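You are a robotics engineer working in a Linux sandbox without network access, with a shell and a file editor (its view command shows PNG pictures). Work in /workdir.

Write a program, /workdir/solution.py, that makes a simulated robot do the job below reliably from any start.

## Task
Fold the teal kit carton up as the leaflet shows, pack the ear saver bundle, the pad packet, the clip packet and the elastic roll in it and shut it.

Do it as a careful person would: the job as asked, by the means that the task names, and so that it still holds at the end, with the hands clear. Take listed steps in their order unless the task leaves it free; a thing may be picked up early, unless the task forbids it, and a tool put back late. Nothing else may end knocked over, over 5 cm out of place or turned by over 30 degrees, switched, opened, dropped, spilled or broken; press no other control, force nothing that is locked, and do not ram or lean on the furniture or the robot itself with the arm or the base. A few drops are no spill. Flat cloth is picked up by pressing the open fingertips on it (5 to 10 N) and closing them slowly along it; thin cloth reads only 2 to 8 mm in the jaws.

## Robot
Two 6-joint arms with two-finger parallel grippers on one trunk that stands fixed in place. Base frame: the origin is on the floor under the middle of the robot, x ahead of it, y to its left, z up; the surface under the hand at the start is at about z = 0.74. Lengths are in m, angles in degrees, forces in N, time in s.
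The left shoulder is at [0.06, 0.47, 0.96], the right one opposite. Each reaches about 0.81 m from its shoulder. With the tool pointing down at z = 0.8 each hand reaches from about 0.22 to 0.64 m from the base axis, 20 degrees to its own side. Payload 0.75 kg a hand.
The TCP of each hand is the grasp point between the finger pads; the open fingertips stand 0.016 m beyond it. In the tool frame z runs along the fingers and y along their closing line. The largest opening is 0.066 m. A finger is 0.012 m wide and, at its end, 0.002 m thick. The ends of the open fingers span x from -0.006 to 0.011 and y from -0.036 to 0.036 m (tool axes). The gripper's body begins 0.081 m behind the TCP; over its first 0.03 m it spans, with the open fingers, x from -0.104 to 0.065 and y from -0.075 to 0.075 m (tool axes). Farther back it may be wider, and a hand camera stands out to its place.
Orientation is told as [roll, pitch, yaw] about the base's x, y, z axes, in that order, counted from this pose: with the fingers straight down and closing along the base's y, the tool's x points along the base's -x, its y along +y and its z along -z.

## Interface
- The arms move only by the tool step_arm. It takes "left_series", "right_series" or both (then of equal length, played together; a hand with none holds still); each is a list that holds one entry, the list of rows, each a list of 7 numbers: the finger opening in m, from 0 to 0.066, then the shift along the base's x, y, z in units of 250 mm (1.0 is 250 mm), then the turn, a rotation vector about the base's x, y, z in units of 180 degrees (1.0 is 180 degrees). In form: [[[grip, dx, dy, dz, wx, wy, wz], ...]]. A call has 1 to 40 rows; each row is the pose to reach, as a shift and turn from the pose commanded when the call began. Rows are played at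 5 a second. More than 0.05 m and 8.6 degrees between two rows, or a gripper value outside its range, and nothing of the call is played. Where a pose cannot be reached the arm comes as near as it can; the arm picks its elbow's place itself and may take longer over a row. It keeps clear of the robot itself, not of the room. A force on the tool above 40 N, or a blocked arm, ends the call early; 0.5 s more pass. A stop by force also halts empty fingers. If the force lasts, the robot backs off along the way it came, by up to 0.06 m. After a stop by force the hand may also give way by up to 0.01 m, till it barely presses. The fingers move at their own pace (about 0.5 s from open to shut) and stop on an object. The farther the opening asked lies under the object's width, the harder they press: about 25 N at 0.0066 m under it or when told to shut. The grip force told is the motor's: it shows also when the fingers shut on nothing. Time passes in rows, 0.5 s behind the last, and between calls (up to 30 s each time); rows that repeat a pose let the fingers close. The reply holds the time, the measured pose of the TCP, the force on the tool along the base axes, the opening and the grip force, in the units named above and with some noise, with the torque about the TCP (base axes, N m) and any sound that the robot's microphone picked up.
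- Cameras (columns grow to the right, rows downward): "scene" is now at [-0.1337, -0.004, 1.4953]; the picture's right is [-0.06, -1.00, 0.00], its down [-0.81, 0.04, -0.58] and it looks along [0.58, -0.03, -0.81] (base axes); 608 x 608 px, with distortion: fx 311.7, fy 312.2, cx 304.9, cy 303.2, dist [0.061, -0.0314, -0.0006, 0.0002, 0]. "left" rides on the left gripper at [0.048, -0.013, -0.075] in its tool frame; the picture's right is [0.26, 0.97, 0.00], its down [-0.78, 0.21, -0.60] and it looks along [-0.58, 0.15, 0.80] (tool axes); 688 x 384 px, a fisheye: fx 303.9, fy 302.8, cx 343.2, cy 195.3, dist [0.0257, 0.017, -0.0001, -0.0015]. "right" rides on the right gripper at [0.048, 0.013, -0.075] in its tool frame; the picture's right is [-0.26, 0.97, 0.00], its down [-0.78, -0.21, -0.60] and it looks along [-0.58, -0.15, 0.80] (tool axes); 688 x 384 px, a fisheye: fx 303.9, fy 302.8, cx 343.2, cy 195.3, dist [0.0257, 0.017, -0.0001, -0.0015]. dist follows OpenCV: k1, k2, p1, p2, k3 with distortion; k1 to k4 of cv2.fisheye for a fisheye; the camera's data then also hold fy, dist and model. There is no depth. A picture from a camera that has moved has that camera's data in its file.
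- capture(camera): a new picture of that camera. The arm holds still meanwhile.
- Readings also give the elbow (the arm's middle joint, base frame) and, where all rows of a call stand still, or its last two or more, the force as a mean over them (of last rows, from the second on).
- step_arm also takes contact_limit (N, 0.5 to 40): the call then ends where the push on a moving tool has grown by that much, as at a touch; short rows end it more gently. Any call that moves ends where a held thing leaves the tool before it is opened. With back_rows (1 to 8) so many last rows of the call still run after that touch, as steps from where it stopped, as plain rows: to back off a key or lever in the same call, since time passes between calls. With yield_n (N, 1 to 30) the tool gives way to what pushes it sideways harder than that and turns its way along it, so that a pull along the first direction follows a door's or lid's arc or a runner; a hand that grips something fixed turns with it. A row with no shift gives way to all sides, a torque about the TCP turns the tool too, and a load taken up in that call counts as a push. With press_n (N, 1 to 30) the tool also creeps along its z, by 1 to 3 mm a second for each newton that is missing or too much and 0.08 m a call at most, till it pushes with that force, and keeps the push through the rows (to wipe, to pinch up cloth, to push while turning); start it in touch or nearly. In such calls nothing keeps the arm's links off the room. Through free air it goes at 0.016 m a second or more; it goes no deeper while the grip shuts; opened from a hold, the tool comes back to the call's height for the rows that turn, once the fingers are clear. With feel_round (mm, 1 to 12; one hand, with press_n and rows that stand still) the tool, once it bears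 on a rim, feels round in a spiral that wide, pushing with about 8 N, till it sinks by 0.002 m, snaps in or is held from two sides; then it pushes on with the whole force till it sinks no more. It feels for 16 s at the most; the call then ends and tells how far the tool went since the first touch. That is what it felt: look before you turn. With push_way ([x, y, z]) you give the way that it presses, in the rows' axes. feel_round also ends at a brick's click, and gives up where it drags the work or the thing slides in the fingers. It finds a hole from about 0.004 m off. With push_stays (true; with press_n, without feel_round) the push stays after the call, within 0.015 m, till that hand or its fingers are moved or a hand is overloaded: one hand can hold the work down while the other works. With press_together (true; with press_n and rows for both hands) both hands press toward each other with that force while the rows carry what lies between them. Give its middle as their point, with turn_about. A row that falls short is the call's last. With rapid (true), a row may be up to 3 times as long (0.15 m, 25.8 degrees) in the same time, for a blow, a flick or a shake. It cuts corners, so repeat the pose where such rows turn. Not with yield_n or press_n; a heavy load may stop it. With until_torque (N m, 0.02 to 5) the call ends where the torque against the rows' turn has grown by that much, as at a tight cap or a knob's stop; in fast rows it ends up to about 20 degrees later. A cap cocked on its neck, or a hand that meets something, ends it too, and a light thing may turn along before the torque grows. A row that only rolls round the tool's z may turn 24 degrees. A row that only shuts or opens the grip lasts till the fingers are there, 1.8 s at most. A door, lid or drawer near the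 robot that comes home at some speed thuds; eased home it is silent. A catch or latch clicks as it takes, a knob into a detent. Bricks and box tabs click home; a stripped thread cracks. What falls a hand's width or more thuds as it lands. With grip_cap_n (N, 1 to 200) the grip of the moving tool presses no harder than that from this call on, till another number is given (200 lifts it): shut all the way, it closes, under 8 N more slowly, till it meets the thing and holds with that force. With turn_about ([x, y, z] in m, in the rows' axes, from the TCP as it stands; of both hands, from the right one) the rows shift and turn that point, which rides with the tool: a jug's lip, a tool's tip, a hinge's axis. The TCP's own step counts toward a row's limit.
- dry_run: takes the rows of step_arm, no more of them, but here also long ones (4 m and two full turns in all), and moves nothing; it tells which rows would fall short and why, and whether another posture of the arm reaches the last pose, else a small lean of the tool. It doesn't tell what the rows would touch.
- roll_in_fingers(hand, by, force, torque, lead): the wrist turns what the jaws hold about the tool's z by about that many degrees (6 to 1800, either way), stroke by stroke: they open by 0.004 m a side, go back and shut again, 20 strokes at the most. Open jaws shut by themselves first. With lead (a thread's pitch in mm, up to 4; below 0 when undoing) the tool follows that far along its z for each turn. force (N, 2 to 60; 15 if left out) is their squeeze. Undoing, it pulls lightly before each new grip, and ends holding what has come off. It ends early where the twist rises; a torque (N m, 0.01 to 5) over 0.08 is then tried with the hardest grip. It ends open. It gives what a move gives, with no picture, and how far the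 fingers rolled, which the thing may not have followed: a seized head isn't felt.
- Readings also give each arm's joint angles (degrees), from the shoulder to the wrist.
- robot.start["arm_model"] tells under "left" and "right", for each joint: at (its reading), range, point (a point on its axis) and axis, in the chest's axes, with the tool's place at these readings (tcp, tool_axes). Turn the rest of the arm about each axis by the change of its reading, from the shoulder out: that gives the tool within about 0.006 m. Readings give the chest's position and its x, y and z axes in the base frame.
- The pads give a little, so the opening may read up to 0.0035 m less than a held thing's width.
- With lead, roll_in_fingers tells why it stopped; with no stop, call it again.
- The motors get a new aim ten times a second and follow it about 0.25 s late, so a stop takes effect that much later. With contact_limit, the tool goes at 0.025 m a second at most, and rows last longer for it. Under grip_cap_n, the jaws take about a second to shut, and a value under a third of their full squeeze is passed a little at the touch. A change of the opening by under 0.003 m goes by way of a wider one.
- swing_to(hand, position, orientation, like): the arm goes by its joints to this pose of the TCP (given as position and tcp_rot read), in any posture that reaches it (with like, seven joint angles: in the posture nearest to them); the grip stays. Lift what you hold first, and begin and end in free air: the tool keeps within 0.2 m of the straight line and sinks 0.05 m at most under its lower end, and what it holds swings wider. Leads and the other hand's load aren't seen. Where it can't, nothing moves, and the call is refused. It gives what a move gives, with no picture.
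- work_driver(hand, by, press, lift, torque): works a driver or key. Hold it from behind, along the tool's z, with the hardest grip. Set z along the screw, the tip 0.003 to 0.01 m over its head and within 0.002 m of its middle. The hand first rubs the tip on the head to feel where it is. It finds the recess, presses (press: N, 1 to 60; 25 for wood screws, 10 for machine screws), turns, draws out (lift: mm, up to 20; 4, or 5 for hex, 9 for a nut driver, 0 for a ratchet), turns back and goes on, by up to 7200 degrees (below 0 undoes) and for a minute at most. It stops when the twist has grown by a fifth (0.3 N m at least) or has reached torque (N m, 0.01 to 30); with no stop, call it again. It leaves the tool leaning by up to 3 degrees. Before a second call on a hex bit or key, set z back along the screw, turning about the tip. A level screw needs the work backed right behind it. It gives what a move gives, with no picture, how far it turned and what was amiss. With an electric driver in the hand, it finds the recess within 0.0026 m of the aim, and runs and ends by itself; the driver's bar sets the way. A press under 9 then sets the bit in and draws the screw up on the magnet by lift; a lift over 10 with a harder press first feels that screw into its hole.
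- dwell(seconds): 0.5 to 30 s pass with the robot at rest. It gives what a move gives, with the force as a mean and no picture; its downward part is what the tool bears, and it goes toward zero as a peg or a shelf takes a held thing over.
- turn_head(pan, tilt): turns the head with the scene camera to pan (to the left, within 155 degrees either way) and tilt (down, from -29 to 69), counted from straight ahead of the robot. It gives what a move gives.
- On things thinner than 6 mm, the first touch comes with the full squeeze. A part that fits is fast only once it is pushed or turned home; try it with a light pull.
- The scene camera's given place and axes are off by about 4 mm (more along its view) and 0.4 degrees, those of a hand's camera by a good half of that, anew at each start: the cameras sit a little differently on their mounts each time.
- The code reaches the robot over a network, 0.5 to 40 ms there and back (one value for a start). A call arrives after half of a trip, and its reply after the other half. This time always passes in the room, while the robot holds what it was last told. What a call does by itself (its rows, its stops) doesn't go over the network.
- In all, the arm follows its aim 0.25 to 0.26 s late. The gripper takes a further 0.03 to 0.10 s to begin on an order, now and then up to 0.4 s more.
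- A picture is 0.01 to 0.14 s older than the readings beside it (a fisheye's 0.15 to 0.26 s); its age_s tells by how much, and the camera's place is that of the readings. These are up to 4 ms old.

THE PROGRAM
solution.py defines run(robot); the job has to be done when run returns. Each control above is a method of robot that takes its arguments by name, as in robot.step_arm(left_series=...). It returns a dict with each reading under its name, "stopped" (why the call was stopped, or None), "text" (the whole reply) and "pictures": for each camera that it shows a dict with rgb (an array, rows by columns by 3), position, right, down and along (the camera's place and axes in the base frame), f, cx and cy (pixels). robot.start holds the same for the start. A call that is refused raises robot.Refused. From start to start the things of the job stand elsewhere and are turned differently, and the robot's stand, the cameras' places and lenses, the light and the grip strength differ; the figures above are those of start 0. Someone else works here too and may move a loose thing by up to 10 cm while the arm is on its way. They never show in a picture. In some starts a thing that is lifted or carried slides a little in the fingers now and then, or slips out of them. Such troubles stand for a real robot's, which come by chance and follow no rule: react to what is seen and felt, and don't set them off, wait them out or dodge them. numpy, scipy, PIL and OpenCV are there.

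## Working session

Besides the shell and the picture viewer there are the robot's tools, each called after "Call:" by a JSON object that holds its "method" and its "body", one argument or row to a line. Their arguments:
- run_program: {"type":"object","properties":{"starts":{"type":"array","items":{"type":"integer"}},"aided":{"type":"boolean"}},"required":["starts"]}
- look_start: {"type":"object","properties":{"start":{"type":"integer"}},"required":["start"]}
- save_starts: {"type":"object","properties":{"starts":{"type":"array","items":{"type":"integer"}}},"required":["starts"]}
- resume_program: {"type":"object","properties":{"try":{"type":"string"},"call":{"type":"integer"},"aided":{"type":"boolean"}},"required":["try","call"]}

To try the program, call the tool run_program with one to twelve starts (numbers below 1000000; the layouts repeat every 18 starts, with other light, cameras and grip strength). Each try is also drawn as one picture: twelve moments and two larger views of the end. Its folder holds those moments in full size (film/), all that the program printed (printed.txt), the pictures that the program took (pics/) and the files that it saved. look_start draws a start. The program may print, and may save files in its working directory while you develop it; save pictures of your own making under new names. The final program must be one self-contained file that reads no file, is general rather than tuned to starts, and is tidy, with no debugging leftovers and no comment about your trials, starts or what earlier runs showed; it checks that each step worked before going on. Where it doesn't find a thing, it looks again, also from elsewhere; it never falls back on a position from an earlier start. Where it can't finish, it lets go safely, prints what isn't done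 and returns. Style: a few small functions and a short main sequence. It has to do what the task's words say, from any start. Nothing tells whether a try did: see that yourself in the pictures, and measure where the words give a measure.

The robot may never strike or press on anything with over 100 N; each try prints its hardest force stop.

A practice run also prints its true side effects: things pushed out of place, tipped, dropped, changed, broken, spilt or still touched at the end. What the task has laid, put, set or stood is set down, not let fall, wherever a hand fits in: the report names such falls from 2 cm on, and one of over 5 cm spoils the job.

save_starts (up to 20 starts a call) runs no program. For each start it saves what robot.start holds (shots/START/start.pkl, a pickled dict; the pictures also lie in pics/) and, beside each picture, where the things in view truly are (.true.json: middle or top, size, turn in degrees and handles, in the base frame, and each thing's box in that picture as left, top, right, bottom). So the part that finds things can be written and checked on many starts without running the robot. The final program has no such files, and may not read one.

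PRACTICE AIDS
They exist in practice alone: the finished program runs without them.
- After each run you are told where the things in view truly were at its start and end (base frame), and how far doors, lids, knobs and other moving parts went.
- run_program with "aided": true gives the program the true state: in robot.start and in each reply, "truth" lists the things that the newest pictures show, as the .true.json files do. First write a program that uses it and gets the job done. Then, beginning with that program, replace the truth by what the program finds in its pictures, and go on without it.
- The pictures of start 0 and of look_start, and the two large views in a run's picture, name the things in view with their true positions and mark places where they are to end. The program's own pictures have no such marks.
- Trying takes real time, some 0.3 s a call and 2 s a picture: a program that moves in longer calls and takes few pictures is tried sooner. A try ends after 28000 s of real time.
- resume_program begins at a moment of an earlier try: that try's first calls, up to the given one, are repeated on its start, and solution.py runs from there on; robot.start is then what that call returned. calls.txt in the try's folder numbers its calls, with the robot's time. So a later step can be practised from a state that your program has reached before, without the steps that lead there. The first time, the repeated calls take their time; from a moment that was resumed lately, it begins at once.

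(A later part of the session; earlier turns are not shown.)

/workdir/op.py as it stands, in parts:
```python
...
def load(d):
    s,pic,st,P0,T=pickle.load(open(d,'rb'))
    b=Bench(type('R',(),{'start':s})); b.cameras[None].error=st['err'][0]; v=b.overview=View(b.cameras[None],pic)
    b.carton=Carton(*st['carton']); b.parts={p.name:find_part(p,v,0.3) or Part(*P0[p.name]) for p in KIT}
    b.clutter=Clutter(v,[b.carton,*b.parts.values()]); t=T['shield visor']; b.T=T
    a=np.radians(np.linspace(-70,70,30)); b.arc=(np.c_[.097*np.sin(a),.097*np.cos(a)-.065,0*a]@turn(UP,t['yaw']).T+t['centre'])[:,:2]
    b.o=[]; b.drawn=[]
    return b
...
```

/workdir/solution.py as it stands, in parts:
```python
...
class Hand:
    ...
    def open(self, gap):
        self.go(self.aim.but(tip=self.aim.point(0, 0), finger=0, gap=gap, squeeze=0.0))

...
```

View /workdir/pics/a.png

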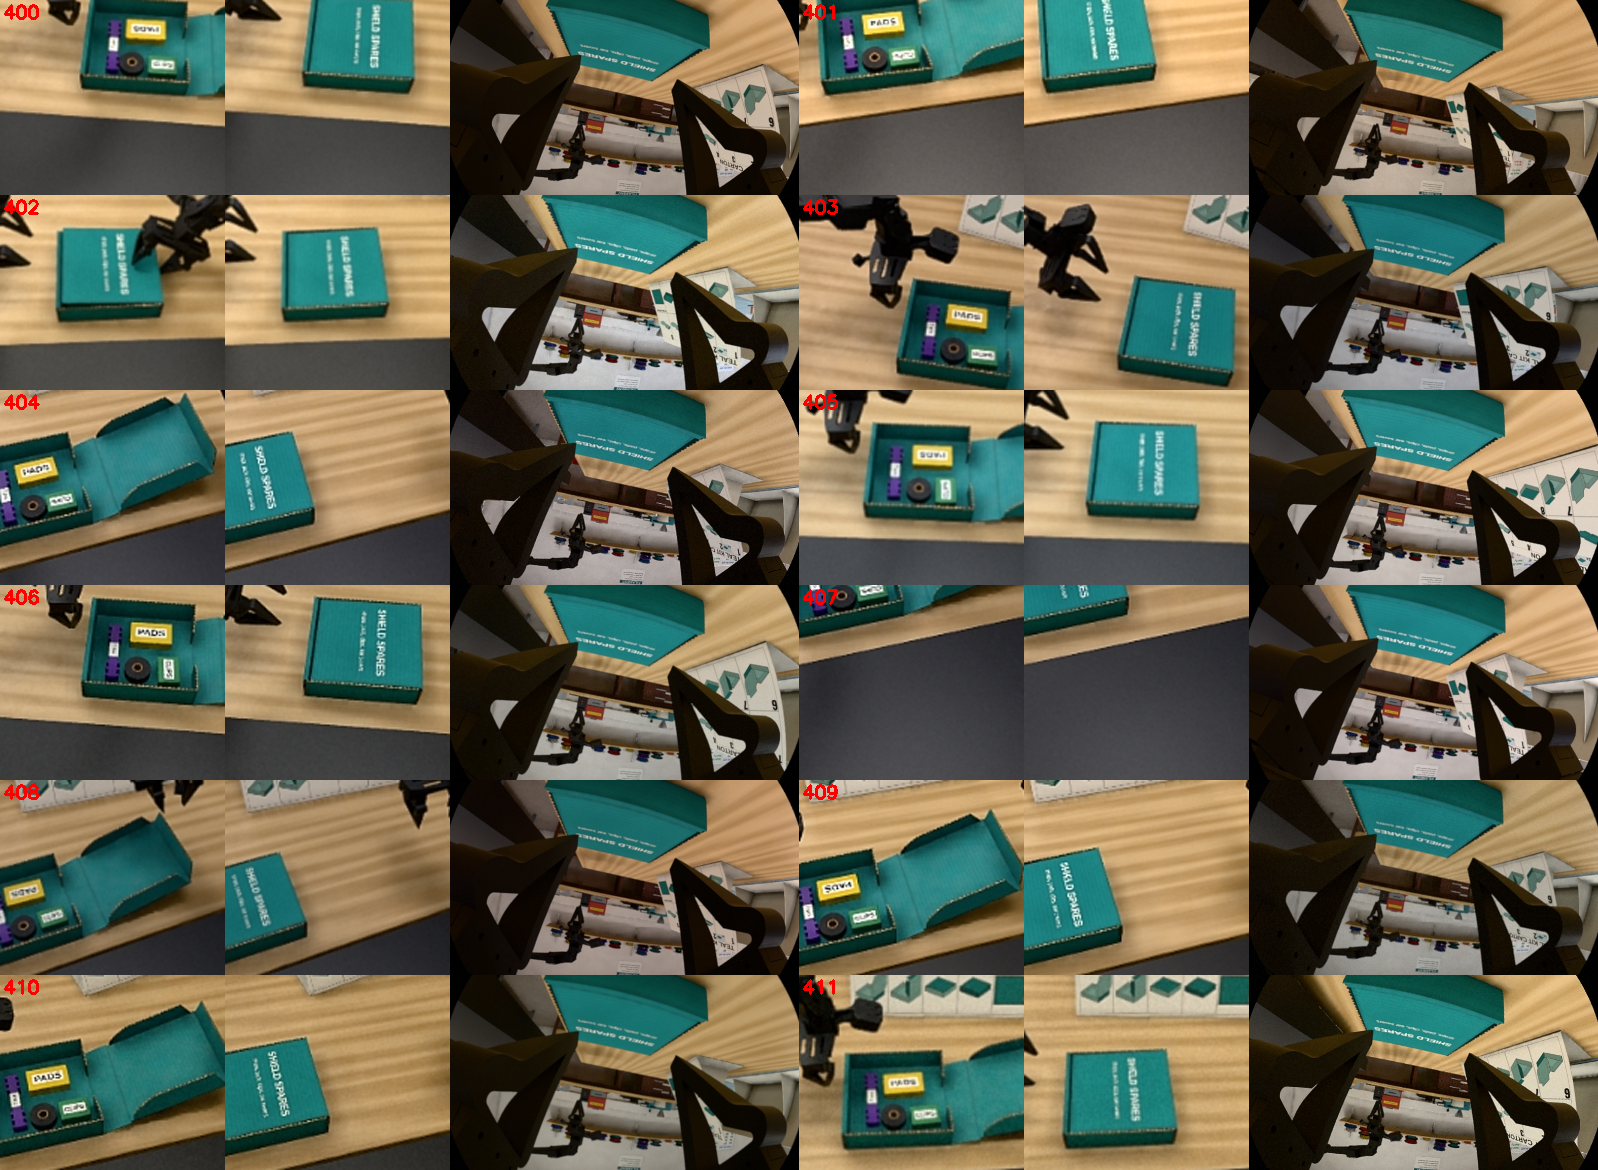

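```bash
cd /workdir && cat > ends.py <<'E'
import sys,glob,cv2,json,numpy as np
T=[]
def crop(f):
    c=json.load(open(f[:-3]+'json')); d=np.array([.375,-.02,.77])-c['position']; z=d@c['along']
    u,v=int(c['cx']+c['f']*(d@c['right'])/z),int(c['cy']+c['f']*(d@c['down'])/z)
    return cv2.resize(cv2.imread(f)[v-55:v+55,u-55:u+55],(220,220),interpolation=cv2.INTER_CUBIC)
def yellow(im):
    h=cv2.cvtColor(im[60:160,60:160],cv2.COLOR_BGR2HSV); return ((h[...,0]>15)&(h[...,0]<32)&(h[...,1]>170)).sum()>60
for d in sorted(glob.glob('runs/%s_*'%sys.argv[1])):
    S=sorted(glob.glob(d+'/pics/*_scene.png'))
    before=next((c for c in map(crop,S[::-1][:12]) if yellow(c)),crop(S[-2]))
    im=np.hstack([before,crop(S[-1])]); cv2.putText(im,d[-3:],(3,18),0,.6,(0,0,255),2); T.append(im)
T+=[T[0]*0]*(-len(T)%3)
cv2.imwrite('pics/a.png',np.vstack([np.hstack(T[i:i+3]) for i in range(0,len(T),3)]))
E
python3 ends.py 121; sed -n 1,620p solution.py
```

```text
"""Folds the teal kit carton as its leaflet shows, packs the four parts of the kit in it and shuts it."""
import re
from collections import namedtuple
from contextlib import suppress
from functools import cached_property, partial
from itertools import islice, product

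import cv2
import numpy as np
from scipy import ndimage
from scipy.optimize import least_squares
from scipy.spatial import cKDTree
from scipy.spatial.transform import Rotation

X, Y, UP = np.eye(3)
TABLE = 0.74


class Failed(Exception):
    """A step could not be done."""


# ---------------------------------------------------------------- geometry

def unit(v):
    return np.asarray(v, float) / np.linalg.norm(v)


def turn(axis, degrees):
    return Rotation.from_rotvec(np.radians(degrees) * np.asarray(axis, float)).as_matrix()


def toward(a, b, degrees):
    """Direction a, turned by so many degrees toward the direction b that is square to it."""
    return a * np.cos(np.radians(degrees)) + b * np.sin(np.radians(degrees))


def tool(along, closing):
    """Tool axes with the fingers pointing along one direction and closing along another."""
    z = unit(along)
    y = unit(closing - z * (closing @ z))
    return np.stack([np.cross(y, z), y, z], 1)


def leaning(heading, lean):
    """Tool axes with the fingers pointing down and, by lean degrees, toward a level heading."""
    return tool(toward(-UP, heading, lean), np.cross(UP, heading))


# ---------------------------------------------------------------- arms

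DOWN = np.diag([-1.0, 1.0, -1.0])
SHOULDER = {'left': np.array([0.06, 0.47, 0.96]), 'right': np.array([0.06, -0.47, 0.96])}
DECK = np.array([0.187, 0, 0.842])
UPPER_ARM, FOREARM, WRIST_TO_TCP, TCP_TO_TIP, ELBOW_BEND = 0.30585, 0.3, 0.1998, 0.016, 11.227
FLANGE = turn(Y, -90) @ DOWN
JOINT_STIFFNESS = np.array([145, 265, 227, 100, 100, 10.4])
EASY_JOINTS = np.array([[-120, -70, 30, -170, 15, -162], [120, 66, 142, 170, 122, 162]])


def links(side, q):
    """For joint angles q: the TCP, the tool axes, and each joint's axis and place."""
    waist = turn(UP, q[0])
    forearm = waist @ turn(Y, q[1] + q[2] - 90)
    rolled = forearm @ turn(X, q[3])
    axes = rolled @ turn(Y, q[4]) @ turn(X, q[5]) @ FLANGE
    elbow = SHOULDER[side] + toward(UP, waist[:, 0], q[1] + ELBOW_BEND) * UPPER_ARM
    wrist = elbow + forearm[:, 0] * FOREARM
    hinges = np.array([UP, waist[:, 1], waist[:, 1], forearm[:, 0], rolled[:, 1], axes[:, 2]])
    return wrist + axes[:, 2] * WRIST_TO_TCP, axes, hinges, np.array([SHOULDER[side]] * 2 + [elbow] + [wrist] * 3)


def forward(side, q):
    return links(side, q)[:2]


def inverse(side, tcp, axes):
    wrist = tcp - axes[:, 2] * WRIST_TO_TCP - SHOULDER[side]
    out = np.hypot(*wrist[:2])
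    far = min(np.linalg.norm(wrist), UPPER_ARM + FOREARM - 1e-4)
    waist = np.degrees(np.arctan2(wrist[1], wrist[0]))
    rise = np.arccos((UPPER_ARM ** 2 + far ** 2 - FOREARM ** 2) / (2 * UPPER_ARM * far))
    inner = np.arccos((UPPER_ARM ** 2 + FOREARM ** 2 - far ** 2) / (2 * UPPER_ARM * FOREARM))
    shoulder = np.degrees(np.arctan2(out, wrist[2]) - rise) - ELBOW_BEND
    elbow = 180 - np.degrees(inner) + ELBOW_BEND
    m = (turn(UP, waist) @ turn(Y, shoulder + elbow - 90)).T @ axes @ FLANGE.T
    hand = np.arctan2(m[1, 0], -m[2, 0]), np.arccos(np.clip(m[0, 0], -1, 1)), np.arctan2(m[0, 1], m[0, 2])
    return np.array([waist, shoulder, elbow, *np.degrees(hand)])


def lag(side, q, motion=0.0, push=np.zeros(3)):
    """Degrees by which the soft joints stay off their command, from weight, friction and a push at the tips."""
    tcp, axes, hinges, places = links(side, q)
    upper, fore = np.sin(np.radians(q[1] + ELBOW_BEND)), np.sin(np.radians(q[1] + q[2]))
    hand = hinges @ np.cross(UP, axes[:, 2])
    sag = np.array([0, 1.03 * upper + 0.78 * fore, 0.38 * fore, 0, 0, 0]) + hand * [0, 0.12, 0.21, 0.19, 0.13, 0]
    friction = np.array([0.16, 0.57 + 0.42 * sag[1], 0.4 + 0.09 * sag[2], 0.14, 0.23, 0.19])
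    torque = np.cross(hinges, tcp + axes[:, 2] * TCP_TO_TIP - places) @ push
    return sag - motion * friction - np.degrees(torque / JOINT_STIFFNESS)


def within_a_row(start, goal):
    """The pose nearest to goal that one row may reach from start."""
    shift, spin = goal[0] - start[0], Rotation.from_matrix(goal[1] @ start[1].T).as_rotvec()
    return (start[0] + shift / max(1, np.linalg.norm(shift) / 0.048),
            Rotation.from_rotvec(spin / max(1, np.linalg.norm(spin) / 0.14)).as_matrix() @ start[1])


class Aim:
    """Where a fingertip is to be: finger -1 or 1, or 0 for the middle between them.

    The jaws are expected to stand at gap and are told to go to gap less squeeze.
    """

    def __init__(self, tip, axes, gap=0.0, finger=0, push=np.zeros(3), squeeze=0.0):
        self.tip, self.axes, self.gap = np.asarray(tip, float), axes, gap
        self.finger, self.push, self.squeeze = finger, push, squeeze

    def but(self, **changes):
        return Aim(**{**vars(self), **changes})

    def moved(self, shift):
        return self.but(tip=self.tip + shift, push=np.zeros(3))

    def point(self, finger, gap):
        return self.tip + self.axes[:, 1] * (finger * gap - self.finger * self.gap) / 2

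    def joints(self, side):
        return inverse(side, self.point(0, 0) - self.axes[:, 2] * TCP_TO_TIP, self.axes)

    def steps_to(self, goal, step, swing):
        start = self.point(goal.finger, goal.gap)
        spin = Rotation.from_matrix(goal.axes @ self.axes.T).as_rotvec()
        count = 1 + int(max(np.linalg.norm(goal.tip - start) / step, np.degrees(np.linalg.norm(spin)) / swing,
                            np.linalg.norm(goal.push - self.push) / 5))
        return [goal.but(tip=start + (goal.tip - start) * f, push=self.push + (goal.push - self.push) * f,
                         axes=Rotation.from_rotvec(spin * f).as_matrix() @ self.axes)
                for f in np.arange(1, count + 1) / count]


class Hand:
    """One arm, moved by the true place of its fingertips."""

    def __init__(self, robot, side):
        self.robot, self.side, self.reply = robot, side, robot.start
        self.offsets = np.zeros(6)
        self.aim = self.here().but(gap=np.clip(self.width, 0, 0.066))
        self.command = self.other = None
        self.clicks = 0

    @property
    def width(self):
        return self.reply[self.side + '_width']

    @property
    def grip(self):
        return self.reply[self.side + '_grip_force']

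    def holds_card(self):
        return 0.001 < self.width < 0.005

    def read_joints(self):
        axes = Rotation.from_euler('xyz', self.reply[self.side + '_tcp_rot'], degrees=True).as_matrix() @ DOWN
        return inverse(self.side, np.array(self.reply[self.side + '_position']), axes)

    def here(self):
        tcp, axes = forward(self.side, self.read_joints() + self.offsets)
        return Aim(tcp + axes[:, 2] * TCP_TO_TIP, axes, self.width)

    def error(self):
        """How far the fingertip stays off its aim."""
        return self.here().point(self.aim.finger, self.aim.gap) - self.aim.tip

    def leeway(self, aim):
        """The degrees that the most strained joint has to spare at an aim."""
        q = aim.joints(self.side)
        return np.minimum(q - EASY_JOINTS[0], EASY_JOINTS[1] - q).min()

    def swing(self, aim):
        """Goes to the aim by the joints, which also makes the arm's commanded pose known."""
        q = aim.joints(self.side)
        tcp, axes = forward(self.side, q - self.offsets - lag(self.side, q))
        angles = Rotation.from_matrix(axes @ DOWN).as_euler('xyz', degrees=True)
        self.reply = self.other.reply = self.robot.swing_to(hand=self.side, position=tcp.tolist(),
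                                                            orientation=angles.tolist())
        self.command = tcp, axes
        self.aim = self.aim.but(tip=aim.point(0, 0), axes=aim.axes, finger=0, push=np.zeros(3))
        return not self.reply['stopped']

    def row(self, pose, gap):
        origin, axes = self.command
        return [float(np.clip(gap, 0, 0.066)), *((pose[0] - origin) / 0.25).tolist(),
                *(Rotation.from_matrix(pose[1] @ axes.T).as_rotvec() / np.pi).tolist()]

    def route(self, start, goal, step, swing):
        """The aims from start to goal, the way round that the wrist can turn."""
        first, last = start.joints(self.side), goal.joints(self.side)
        if abs(last - first)[5] < 120:
            return start.steps_to(goal, step, swing)
        middle = goal.but(tip=(start.tip + goal.tip) / 2, axes=forward(self.side, (first + last) / 2)[1])
        return start.steps_to(middle, step, swing) + middle.steps_to(goal, step, swing)

    def can_reach(self, aim):
        """Whether the joints have leeway at the aim and the robot lets the hand come down on it."""
        above = aim.moved(UP * 0.075)
        if self.leeway(aim) < 0 or abs(above.joints(self.side)[5]) > EASY_JOINTS[1, 5]:
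            return False
        rows = [self.row(forward(self.side, stage.joints(self.side) - self.offsets), aim.gap)
                for stage in self.route(self.aim, above, 1, 180) + [aim]]
        return 'fall short' not in self.robot.dry_run(**{self.side + '_series': [rows]})['text']

    def play(self, aims, **options):
        """Plays one row for each aim and returns how many of them are done with."""
        joints = np.array([aim.joints(self.side) for aim in [self.aim] + aims])
        motion = np.clip(np.diff(joints, axis=0) / 0.03, -1, 1)
        arrived = np.flatnonzero(~motion[1:].any(1)) + 1
        motion[arrived] = motion[arrived - 1]
        rows, pose = [], self.command
        for q, moving, aim in zip(joints[1:], motion, aims):
            pose = within_a_row(pose, forward(self.side, q - self.offsets - lag(self.side, q, moving, aim.push)))
            rows.append(self.row(pose, aim.gap - aim.squeeze))
        self.reply = self.other.reply = self.robot.step_arm(**{self.side + '_series': [rows]}, **options)
        self.clicks += self.reply.get('heard', '').count('click')
        short = next((text for key, text in self.reply.items() if 'out of reach' in key), None)
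        if not self.reply['stopped'] and not short:
            self.aim, self.command = aims[-1], pose
            return len(aims)
        row = re.search(r'row (\d+)', self.reply['stopped'] or short)
        last = min(int(row[1]), len(aims)) if row else len(aims)
        self.aim, held = aims[last - 1], self.other.aim
        self.take_stock()
        if held.push.any():
            self.other.go(held)
        return last if short else last - 1

    def take_stock(self):
        """Makes the commanded poses of both arms known again, since a stop of either resets both."""
        for clear in (0, 0, 0.004, 0.01):
            with suppress(self.robot.Refused):
                if self.swing(self.here().moved((X + UP) * clear)) and self.other.swing(self.other.here()):
                    return
        raise Failed('the arms keep stopping')

    def go(self, *goals, step=0.025, swing=7, wait=0, cap=None):
        """Moves through the goals, waits so many rows at the last, and carries on after a jolt has stopped it."""
        aims = []
        for start, goal in zip((self.aim,) + goals, goals):
            aims += self.route(start, goal, step, swing)
        aims += aims[-1:] * (2 + wait)
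        stops = 0
        while aims:
            done = self.play(aims[:40], **({'grip_cap_n': cap} if cap else {}))
            stopped, aims = done < len(aims[:40]), aims[done:]
            if stopped:
                stops += 1
                if stops > 4:
                    raise Failed(f'the {self.side} arm is blocked')
                aims = self.aim.steps_to(aims[0], step, swing) + aims[1:]

    def rise(self, height=0.08):
        self.go(self.aim.moved(UP * 0.002), self.aim.moved(UP * height))

    def shut(self, force=27):
        self.go(self.aim.but(tip=self.aim.point(0, 0), finger=0, gap=0.0), wait=3, cap=force)
        return self.width

    def open(self, gap):
        self.go(self.aim.but(tip=self.aim.point(0, 0), finger=0, gap=gap, squeeze=0.0))

    def press(self, point, axes, force=22):
        """Sets the shut fingers on a point and leaves them pressing down there."""
        aim = Aim(point, axes)
        self.go(aim.moved(UP * 0.08), aim.moved(UP * 0.006))
        self.go(aim.but(push=-UP * force), step=0.003)


# ---------------------------------------------------------------- the carton

SIDE, END, WALL, WING, CARD = 0.0965, 0.1016, 0.0533, 0.092, 0.003
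NEAR, FAR, BACK, FRONT = 1, -1, 1, -1


def mirrored(*half):
    return [*half, *[(-x, y) for x, y in half[::-1]]]


def blank():
    """Each panel's parent, a point of its crease, its way out from there and its outline, in mm on the flat blank."""
    yield 'base', None, (0, 0), X, mirrored((96.5, -101.6), (96.5, 101.7))
    for s in (NEAR, FAR):
        yield ('side', s), 'base', (96.5 * s, 0), X * s, np.multiply(
            [(96.5, -98.3), (149.8, -98.3), (149.8, 98.3), (96.5, 98.3)], (s, 1))
        for e in (BACK, FRONT):
            yield ('ear', s, e), ('side', s), (0, 98.3 * e), Y * e, np.multiply(
                [(100.6, 98.3), (148, 98.3), (148, 138), (138, 157.6), (100.6, 157.6)], (s, e))
    yield 'front', 'base', (0, -101.6), -Y, mirrored((96.7, -101.6), (96.7, -154.5))
    yield 'top', 'front', (0, -154.5), -Y, mirrored((94.2, -154.5), (94, -161.3))
    yield 'inner', 'top', (0, -161.3), -Y, mirrored((94, -161.3), (91, -213), (71, -213), (69, -216), (38, -216), (36, -213))
    yield 'back', 'base', (0, 101.7), Y, mirrored((96.6, 101.7), (96.6, 154.8))
    yield 'lid', 'back', (0, 154.8), Y, mirrored((92, 154.8), (92, 347.8))
    for s in (NEAR, FAR):
        yield ('wing', s), 'lid', (92 * s, 0), X * s, np.multiply(
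            [(92, 160.3), (103.7, 164.2), (116, 175), (126.5, 190), (136.8, 210.5), (136.8, 322.5), (92, 340)], (s, 1))
    yield 'flap', 'lid', (0, 347.8), Y, mirrored((87, 347.8), (75, 391.3))


Panel = namedtuple('Panel', 'parent crease out outline')
PANELS = {name: Panel(parent, np.r_[crease, 0] / 1000, out, np.pad(outline, [(0, 0), (0, 1)]) / 1000)
          for name, parent, crease, out, outline in blank()}


def carries(name, other):
    return other is not None and (other == name or carries(name, PANELS[other].parent))


class Rim:
    """Points along the edges of all panels of the flat blank."""

    def __init__(self):
        self.chart = np.full((1300, 640), -1, np.int16)
        points, outward, panels = [], [], []
        for k, panel in enumerate(PANELS.values()):
            cv2.fillPoly(self.chart, [self.cells(panel.outline)], k)
            sense = np.sign(cv2.contourArea(self.cells(panel.outline), True))
            for a, b in zip(panel.outline, np.roll(panel.outline, -1, 0)):
                count = 1 + int(np.linalg.norm(b - a) / 0.003)
                points += list(np.linspace(a, b, 2 * count + 1)[1::2])
                outward += [np.cross(unit(b - a), UP) * sense] * count
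                panels += [k] * count
        self.points, self.outward, self.panel = np.array(points), np.array(outward), np.array(panels)
        self.neighbour = self.panel_at(self.points + self.outward * 0.001)
        self.moved_by = np.array([[carries(name, other) for name in PANELS] for other in PANELS])[self.panel]

    @staticmethod
    def cells(points):
        return np.clip(points[..., :2] * 2000 + (320.5, 460.5), 0, (639, 1299)).astype(np.int32)

    def panel_at(self, points):
        cells = self.cells(points)
        return self.chart[cells[..., 1], cells[..., 0]]


RIM = Rim()


class Carton:
    """Where the carton lies, with its x toward the near side and its y toward the lid, and how far each panel is folded."""

    def __init__(self, x, y, yaw=180.0, folds=()):
        self.origin, self.yaw, self.axes = np.array([x, y, TABLE]), yaw, turn(UP, yaw)
        self.folds = {**dict.fromkeys(PANELS, 0.0), **dict(folds)}

    def at(self, *point):
        return self.origin + self.axes @ point

    def on(self, name, point):
        """Where a point of a panel, given on the flat blank, is now."""
        axes, shift = (part[list(PANELS).index(name)] for part in self.frames)
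        return axes @ point + shift

    def distance(self, other):
        return max(np.linalg.norm(self.at(0, y, 0) - other.at(0, y, 0)) for y in (-0.15, 0.25))

    def folded(self, folds):
        return Carton(*self.origin[:2], self.yaw, {**self.folds, **folds})

    def changed(self, x, y, yaw, *folds):
        """The carton shifted, turned and folded further by so much."""
        more = dict(zip(list(PANELS)[1:], folds))
        return Carton(*self.origin[:2] + (x, y), self.yaw + yaw, {k: a + more.get(k, 0) for k, a in self.folds.items()})

    @cached_property
    def frames(self):
        """For each panel, the turn and the shift that take its points from the flat blank to where they are."""
        frames = {None: (self.axes, self.origin + UP * CARD / 2)}
        for name, panel in PANELS.items():
            axes, shift = frames[panel.parent]
            folded = axes @ turn(np.cross(panel.out, UP), self.folds[name])
            frames[name] = folded, shift + (axes - folded) @ panel.crease
        return tuple(np.array(part[1:]) for part in zip(*frames.values()))

    def outlines(self):
        return [panel.outline @ axes.T + shift for panel, axes, shift in zip(PANELS.values(), *self.frames)]

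    def edges_seen_from(self, eye):
        """Which rim points bound a teal face for that eye, where they are, and which way is out of the face."""
        axes, shifts = self.frames
        eyes = np.einsum('kji,kj->ki', axes, eye - shifts)
        face = np.sign(eyes[:, 2])
        index = np.flatnonzero((RIM.neighbour < 0) | (face[RIM.neighbour] != face[RIM.panel]))
        k = RIM.panel[index]
        points = np.einsum('nij,nj->ni', axes[k], RIM.points[index] + np.outer(face[k], UP * CARD / 2)) + shifts[k]
        rays = (points - eye) @ axes
        reach = -eyes[:, None, 2] / (rays[..., 2] + 1e-12)
        pierced = RIM.panel_at(eyes[:, None] + rays * reach[..., None]) == np.arange(len(axes))[:, None]
        seen = ~(pierced & (reach > 0) & (reach < 0.995)).any(0)
        return index[seen], points[seen], np.einsum('nij,nj->ni', axes[k], RIM.outward[index])[seen]

    def rates(self, index, points, slopes):
        """How a measure with these slopes at these rim points grows with each argument of changed."""
        axes, shifts = self.frames
        hinges = np.einsum('kij,kj->ki', axes, [np.cross(p.out, UP) if p.parent else UP for p in PANELS.values()])
        creases = np.einsum('kij,kj->ki', axes, [p.crease for p in PANELS.values()]) + shifts
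        turning = np.cross(points, slopes) @ hinges.T - slopes @ np.cross(hinges, creases).T
        return np.c_[slopes[:, :2], np.radians(turning) * RIM.moved_by[index]]


# ---------------------------------------------------------------- the kit

def rectangle(length, width):
    return np.array([(1, 1, 0), (-1, 1, 0), (-1, -1, 0), (1, -1, 0)]) * (length / 2, width / 2, 0)


class Part(namedtuple('Part', 'name colour length width x y yaw', defaults=(0.42, 0.1, 0.0))):
    HEIGHT = 0.021

    @property
    def middle(self):
        return np.array([self.x, self.y, TABLE])

    @property
    def round(self):
        return self.length == self.width

    @property
    def long(self):
        return self.length > 0.1

    def changed(self, x, y, yaw):
        return self._replace(x=self.x + x, y=self.y + y, yaw=self.yaw + yaw)

    def symmetries(self):
        """The same part, told with each yaw along which the hand can take it."""
        across = self._replace(length=self.width, width=self.length, yaw=self.yaw + 90)
        return [part.changed(0, 0, yaw) for part in (self, across) if part.width < 0.06
                for yaw in range(0, 360, 20 if self.round else 180)]

    def outlines(self):
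        foot = rectangle(self.length, self.width)
        if self.round:
            foot = np.array([toward(X, Y, angle) for angle in range(0, 360, 20)]) * self.width / 2
        foot = foot @ turn(UP, self.yaw).T + self.middle
        return [np.r_[foot, foot + UP * self.HEIGHT]]


KIT = [Part('ear saver bundle', 'purple', 0.12, 0.024), Part('pad packet', 'yellow', 0.08, 0.048),
       Part('clip packet', 'green', 0.056, 0.04), Part('elastic roll', 'black', 0.05, 0.05)]
SLOTS = {'ear saver bundle': (0, -0.05, 0), 'pad packet': (-0.04, 0.018, 90),
         'clip packet': (0.042, 0.054, 90), 'elastic roll': (0.04, -0.006, 90)}


# ---------------------------------------------------------------- seeing

CELL = 0.0025
GRID = np.stack(np.meshgrid(np.arange(0, 0.8, CELL), np.arange(-0.9, 0.54, CELL), indexing='ij'), -1)
SHIFTS = np.stack(np.meshgrid(*[np.fft.fftfreq(n) * n * CELL for n in GRID.shape[:2]], indexing='ij'), -1)


def frame(place, axes):
    return np.r_[np.c_[axes, place], [[0, 0, 0, 1]]]


def nudge(change):
    return frame(change[:3], Rotation.from_rotvec(change[3:]).as_matrix())


def drawn(outlines):
    """A map of the table that is true inside these outlines."""
    chart = np.zeros(GRID.shape[:2], np.uint8)
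    for outline in outlines:
        cells = (np.asarray(outline)[:, :2] - GRID[0, 0])[:, ::-1] / CELL
        cv2.fillConvexPoly(chart, cv2.convexHull(np.round(cells * 16).astype(np.int32)), 1, shift=4)
    return chart > 0


def widened(chart, margin):
    return cv2.dilate(chart.astype(np.uint8), cv2.getStructuringElement(cv2.MORPH_ELLIPSE, (1 + 2 * round(margin / CELL),) * 2)) > 0


def large(chart):
    """Those patches of a map that are larger than any part of the kit."""
    patches, _ = ndimage.label(chart)
    return chart & (np.bincount(patches.ravel())[patches] * CELL ** 2 > 0.007)


def marked(chart, points):
    cells = np.clip(np.round((points[..., :2] - GRID[0, 0]) / CELL), 0, np.subtract(chart.shape, 1)).astype(int)
    return chart[cells[..., 0], cells[..., 1]]


def tealness(rgb):
    return (np.minimum(rgb[..., 1], rgb[..., 2]) - rgb[..., 0]) / (rgb.sum(-1) + 30)


class Camera:
    def __init__(self, name, hand=None):
        self.name, self.hand, self.error, self.wood = name, hand, np.zeros(6), (190, 153, 103)


class View:
    """A picture, the place of its camera and the edges of the teal faces in it."""

    def __init__(self, camera, picture):
        self.camera, self.picture, self.rgb = camera, picture, picture['rgb'].astype(np.float32)
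        self.mount = frame(picture['position'], np.transpose([picture[k] for k in ('right', 'down', 'along')]))
        if camera.hand:
            self.joints, self.gap = camera.hand.read_joints(), camera.hand.width
            self.mount = np.linalg.inv(frame(*forward(camera.name, self.joints))) @ self.mount
        self.pose = self.reckoned_pose()
        self.certainty = np.zeros((6, 6))

    def reckoned_pose(self):
        hand, pose = self.camera.hand, self.mount @ nudge(self.camera.error)
        return frame(*forward(hand.side, self.joints + hand.offsets)) @ pose if hand else pose

    def project(self, points, pose=None):
        pose, lens, k = self.pose if pose is None else pose, self.picture, self.picture['dist']
        x, y, z = np.moveaxis((points - pose[:3, 3]) @ pose[:3, :3], -1, 0)
        if lens['model'] == 'fisheye':
            radius = np.hypot(x, y) + 1e-12
            angle = np.arctan2(radius, z)
            u, v = np.array([x, y]) / radius * angle * np.polyval([*k[::-1], 1], np.minimum(angle, 1.6) ** 2)
        else:
            x, y = x / z, y / z
            r2 = x * x + y * y
            scale = np.polyval([k[4], k[1], k[0], 1], r2) + 2 * k[2] * y + 2 * k[3] * x
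            u, v = x * scale + k[3] * r2, y * scale + k[2] * r2
        return np.stack([lens['cx'] + lens['f'] * u, lens['cy'] + lens['fy'] * v], -1)

    @cached_property
    def colours(self):
        """Maps of the table that tell where each colour shows, judged against the wood; overexposure is taken as warm."""
        pixels = self.project(np.dstack([GRID, np.full(GRID.shape[:2], TABLE)])).astype(np.float32)
        chart = cv2.remap(np.where(self.fingers()[..., None], np.nan, self.rgb), pixels, None, cv2.INTER_LINEAR,
                          borderValue=(np.nan,) * 3)
        chart[GRID[..., 0] < (DECK if self.camera.hand else self.cast(DECK))[0] + 0.003] = np.nan
        for channel, gain in ((1, 1.36), (0, 1.2)):
            clipped = chart[..., channel] > 245
            chart[clipped, channel] = np.maximum(chart[clipped, channel], chart[clipped, channel + 1] * gain)
        middle = chart[(abs(GRID - (0.41, -0.05)) < (0.15, 0.4)).all(-1)]
        warm = middle[(np.diff(middle).max(1) < -0.03 * middle.sum(1)) & (middle.sum(1) > 200)]
        if len(warm) > 2000:
            self.camera.wood = np.median(warm, 0)
        chart = chart / self.camera.wood * (0.41, 0.34, 0.25)
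        light = chart.sum(-1)
        r, g, b = np.moveaxis(chart, -1, 0) / np.maximum(light, 0.45)
        dark = (light < 0.5) & (np.ptp([r, g, b], axis=0) < 0.13)
        arms = ndimage.binary_propagation(dark & (abs(GRID - (0.38, 0.1)) > (0.3, 0.36)).any(-1), mask=dark)
        return {'wood': (abs(r - b - 0.185) < 0.077) & (abs(g - b - 0.1) < 0.058) & (light > 0.45),
                'teal': (b - r > 0.08) & (abs(g - b) < 0.06),
                'purple': (b - g > 0.05) & (r > g),
                'yellow': np.where(abs(r - g - 0.07) < 0.08, np.clip(((g - b - 0.11) * light) / 0.08, 0, 1), 0),
                'green': (g - r > 0.04) & (g - b > 0.06),
                'black': dark & ~arms & ~large(dark)}

    def cast(self, points):
        """Where the points show in those maps."""
        eye = self.pose[:3, 3]
        return eye + (points - eye) * (TABLE - eye[2]) / (points[..., 2:] - eye[2])

    def fingers(self):
        mask = np.zeros(self.rgb.shape[:2], np.uint8)
        for side in (-1, 1) if self.camera.hand else ():
            slices = [self.project(np.array([(0.002 + x * (0.009 + 0.2 * back), side * (self.gap / 2 + y), TCP_TO_TIP - back)
                                             for x in (-1, 1) for y in (-0.001, 0.004 + 0.6 * back)]), self.mount)
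                      for back in np.linspace(0, 0.08, 6)]
            for pair in zip(slices, slices[1:]):
                cv2.fillConvexPoly(mask, cv2.convexHull(np.vstack(pair).astype(np.int32)), 1)
        return cv2.dilate(mask, np.ones((21, 21))) > 0

    @cached_property
    def edges(self):
        """Pixels where teal borders on table, paper or a cut edge, and the direction out of the teal at each."""
        smooth = cv2.GaussianBlur(self.rgb, (0, 0), 0.7)
        warmth = self.rgb[..., 0] - self.rgb[..., 1:].mean(-1)
        slope = np.dstack([ndimage.gaussian_filter(warmth, 1.1, order) for order in ((0, 1), (1, 0))])
        steep = np.linalg.norm(slope, axis=-1)
        rows, columns = np.nonzero((steep > 4) & ~self.fingers())
        pixels, out = np.c_[columns, rows], slope[rows, columns] / steep[rows, columns, None]

        def probe(image, distance):
            return ndimage.map_coordinates(image, (pixels + out * distance).T[::-1], order=1)

        before, peak, after = (probe(steep, d) for d in (-1, 0, 1))
        teal, red = tealness(smooth), probe(smooth[..., 0], 2.5) / np.percentile(smooth[..., 0], 90)
        good = ((peak > before) & (peak >= after) & (probe(teal, -2.5) > 0.08) & (probe(teal, 2.5) < 0.02)
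                & ((red > 0.6) | (red > 0.25) & (probe(teal, 2.5) < -0.1)))
        shift = (after - before)[good] / (2 * (2 * peak - before - after)[good])
        return pixels[good] + out[good] * shift[:, None], out[good]

    def match(self, carton, reach):
        """Pairs edge pixels with rim points within reach; gives these, their normals in the picture and the misses."""
        index, points, outward = carton.edges_seen_from(self.pose[:3, 3])
        pixels = self.project(points)
        face = carton.frames[0][RIM.panel[index], :, 2]
        along, out = (self.project(points + way * 1e-4) - pixels for way in (np.cross(face, outward), outward))
        normals = along[:, ::-1] * (1, -1) / (np.linalg.norm(along, axis=1, keepdims=True) + 1e-12)
        normals *= np.sign((normals * out).sum(1, keepdims=True))
        seen, seen_out = self.edges
        distance, k = cKDTree(np.c_[pixels, normals * (6 + reach)]).query(np.c_[seen, seen_out * (6 + reach)])
        near = distance < reach + (5 if self.camera.hand else 2)
        k = k[near]
        return index[k], points[k], normals[k], ((seen[near] - pixels[k]) * normals[k]).sum(1)


def fit(carton, views, reaches, slack, give):
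    """Moves the carton, its folds and the cameras until the rim lies on the edges seen.

    slack tells for each view, in m and radians, and give for the folds, in degrees, how far off they may have been.
    """
    count = len(PANELS) + 2
    spread = np.concatenate([[0.05, 0.05, 15], np.broadcast_to(give, count - 3), np.repeat(slack, 3)])
    total = np.zeros(len(spread))
    for reach in reaches:
        normal, pull = np.diag(spread ** -2), -total / spread ** 2
        for i, view in enumerate(views):
            within = reach if view.camera.hand else max(1.5, reach / 5)
            index, points, normals, misses = view.match(carton, within)
            pixels, axes, eye = view.project(points), view.pose[:3, :3], view.pose[:3, 3]
            slopes = np.stack([((view.project(points + way * 1e-5) - pixels) * normals).sum(1) / 1e-5 for way in np.eye(3)], 1)
```

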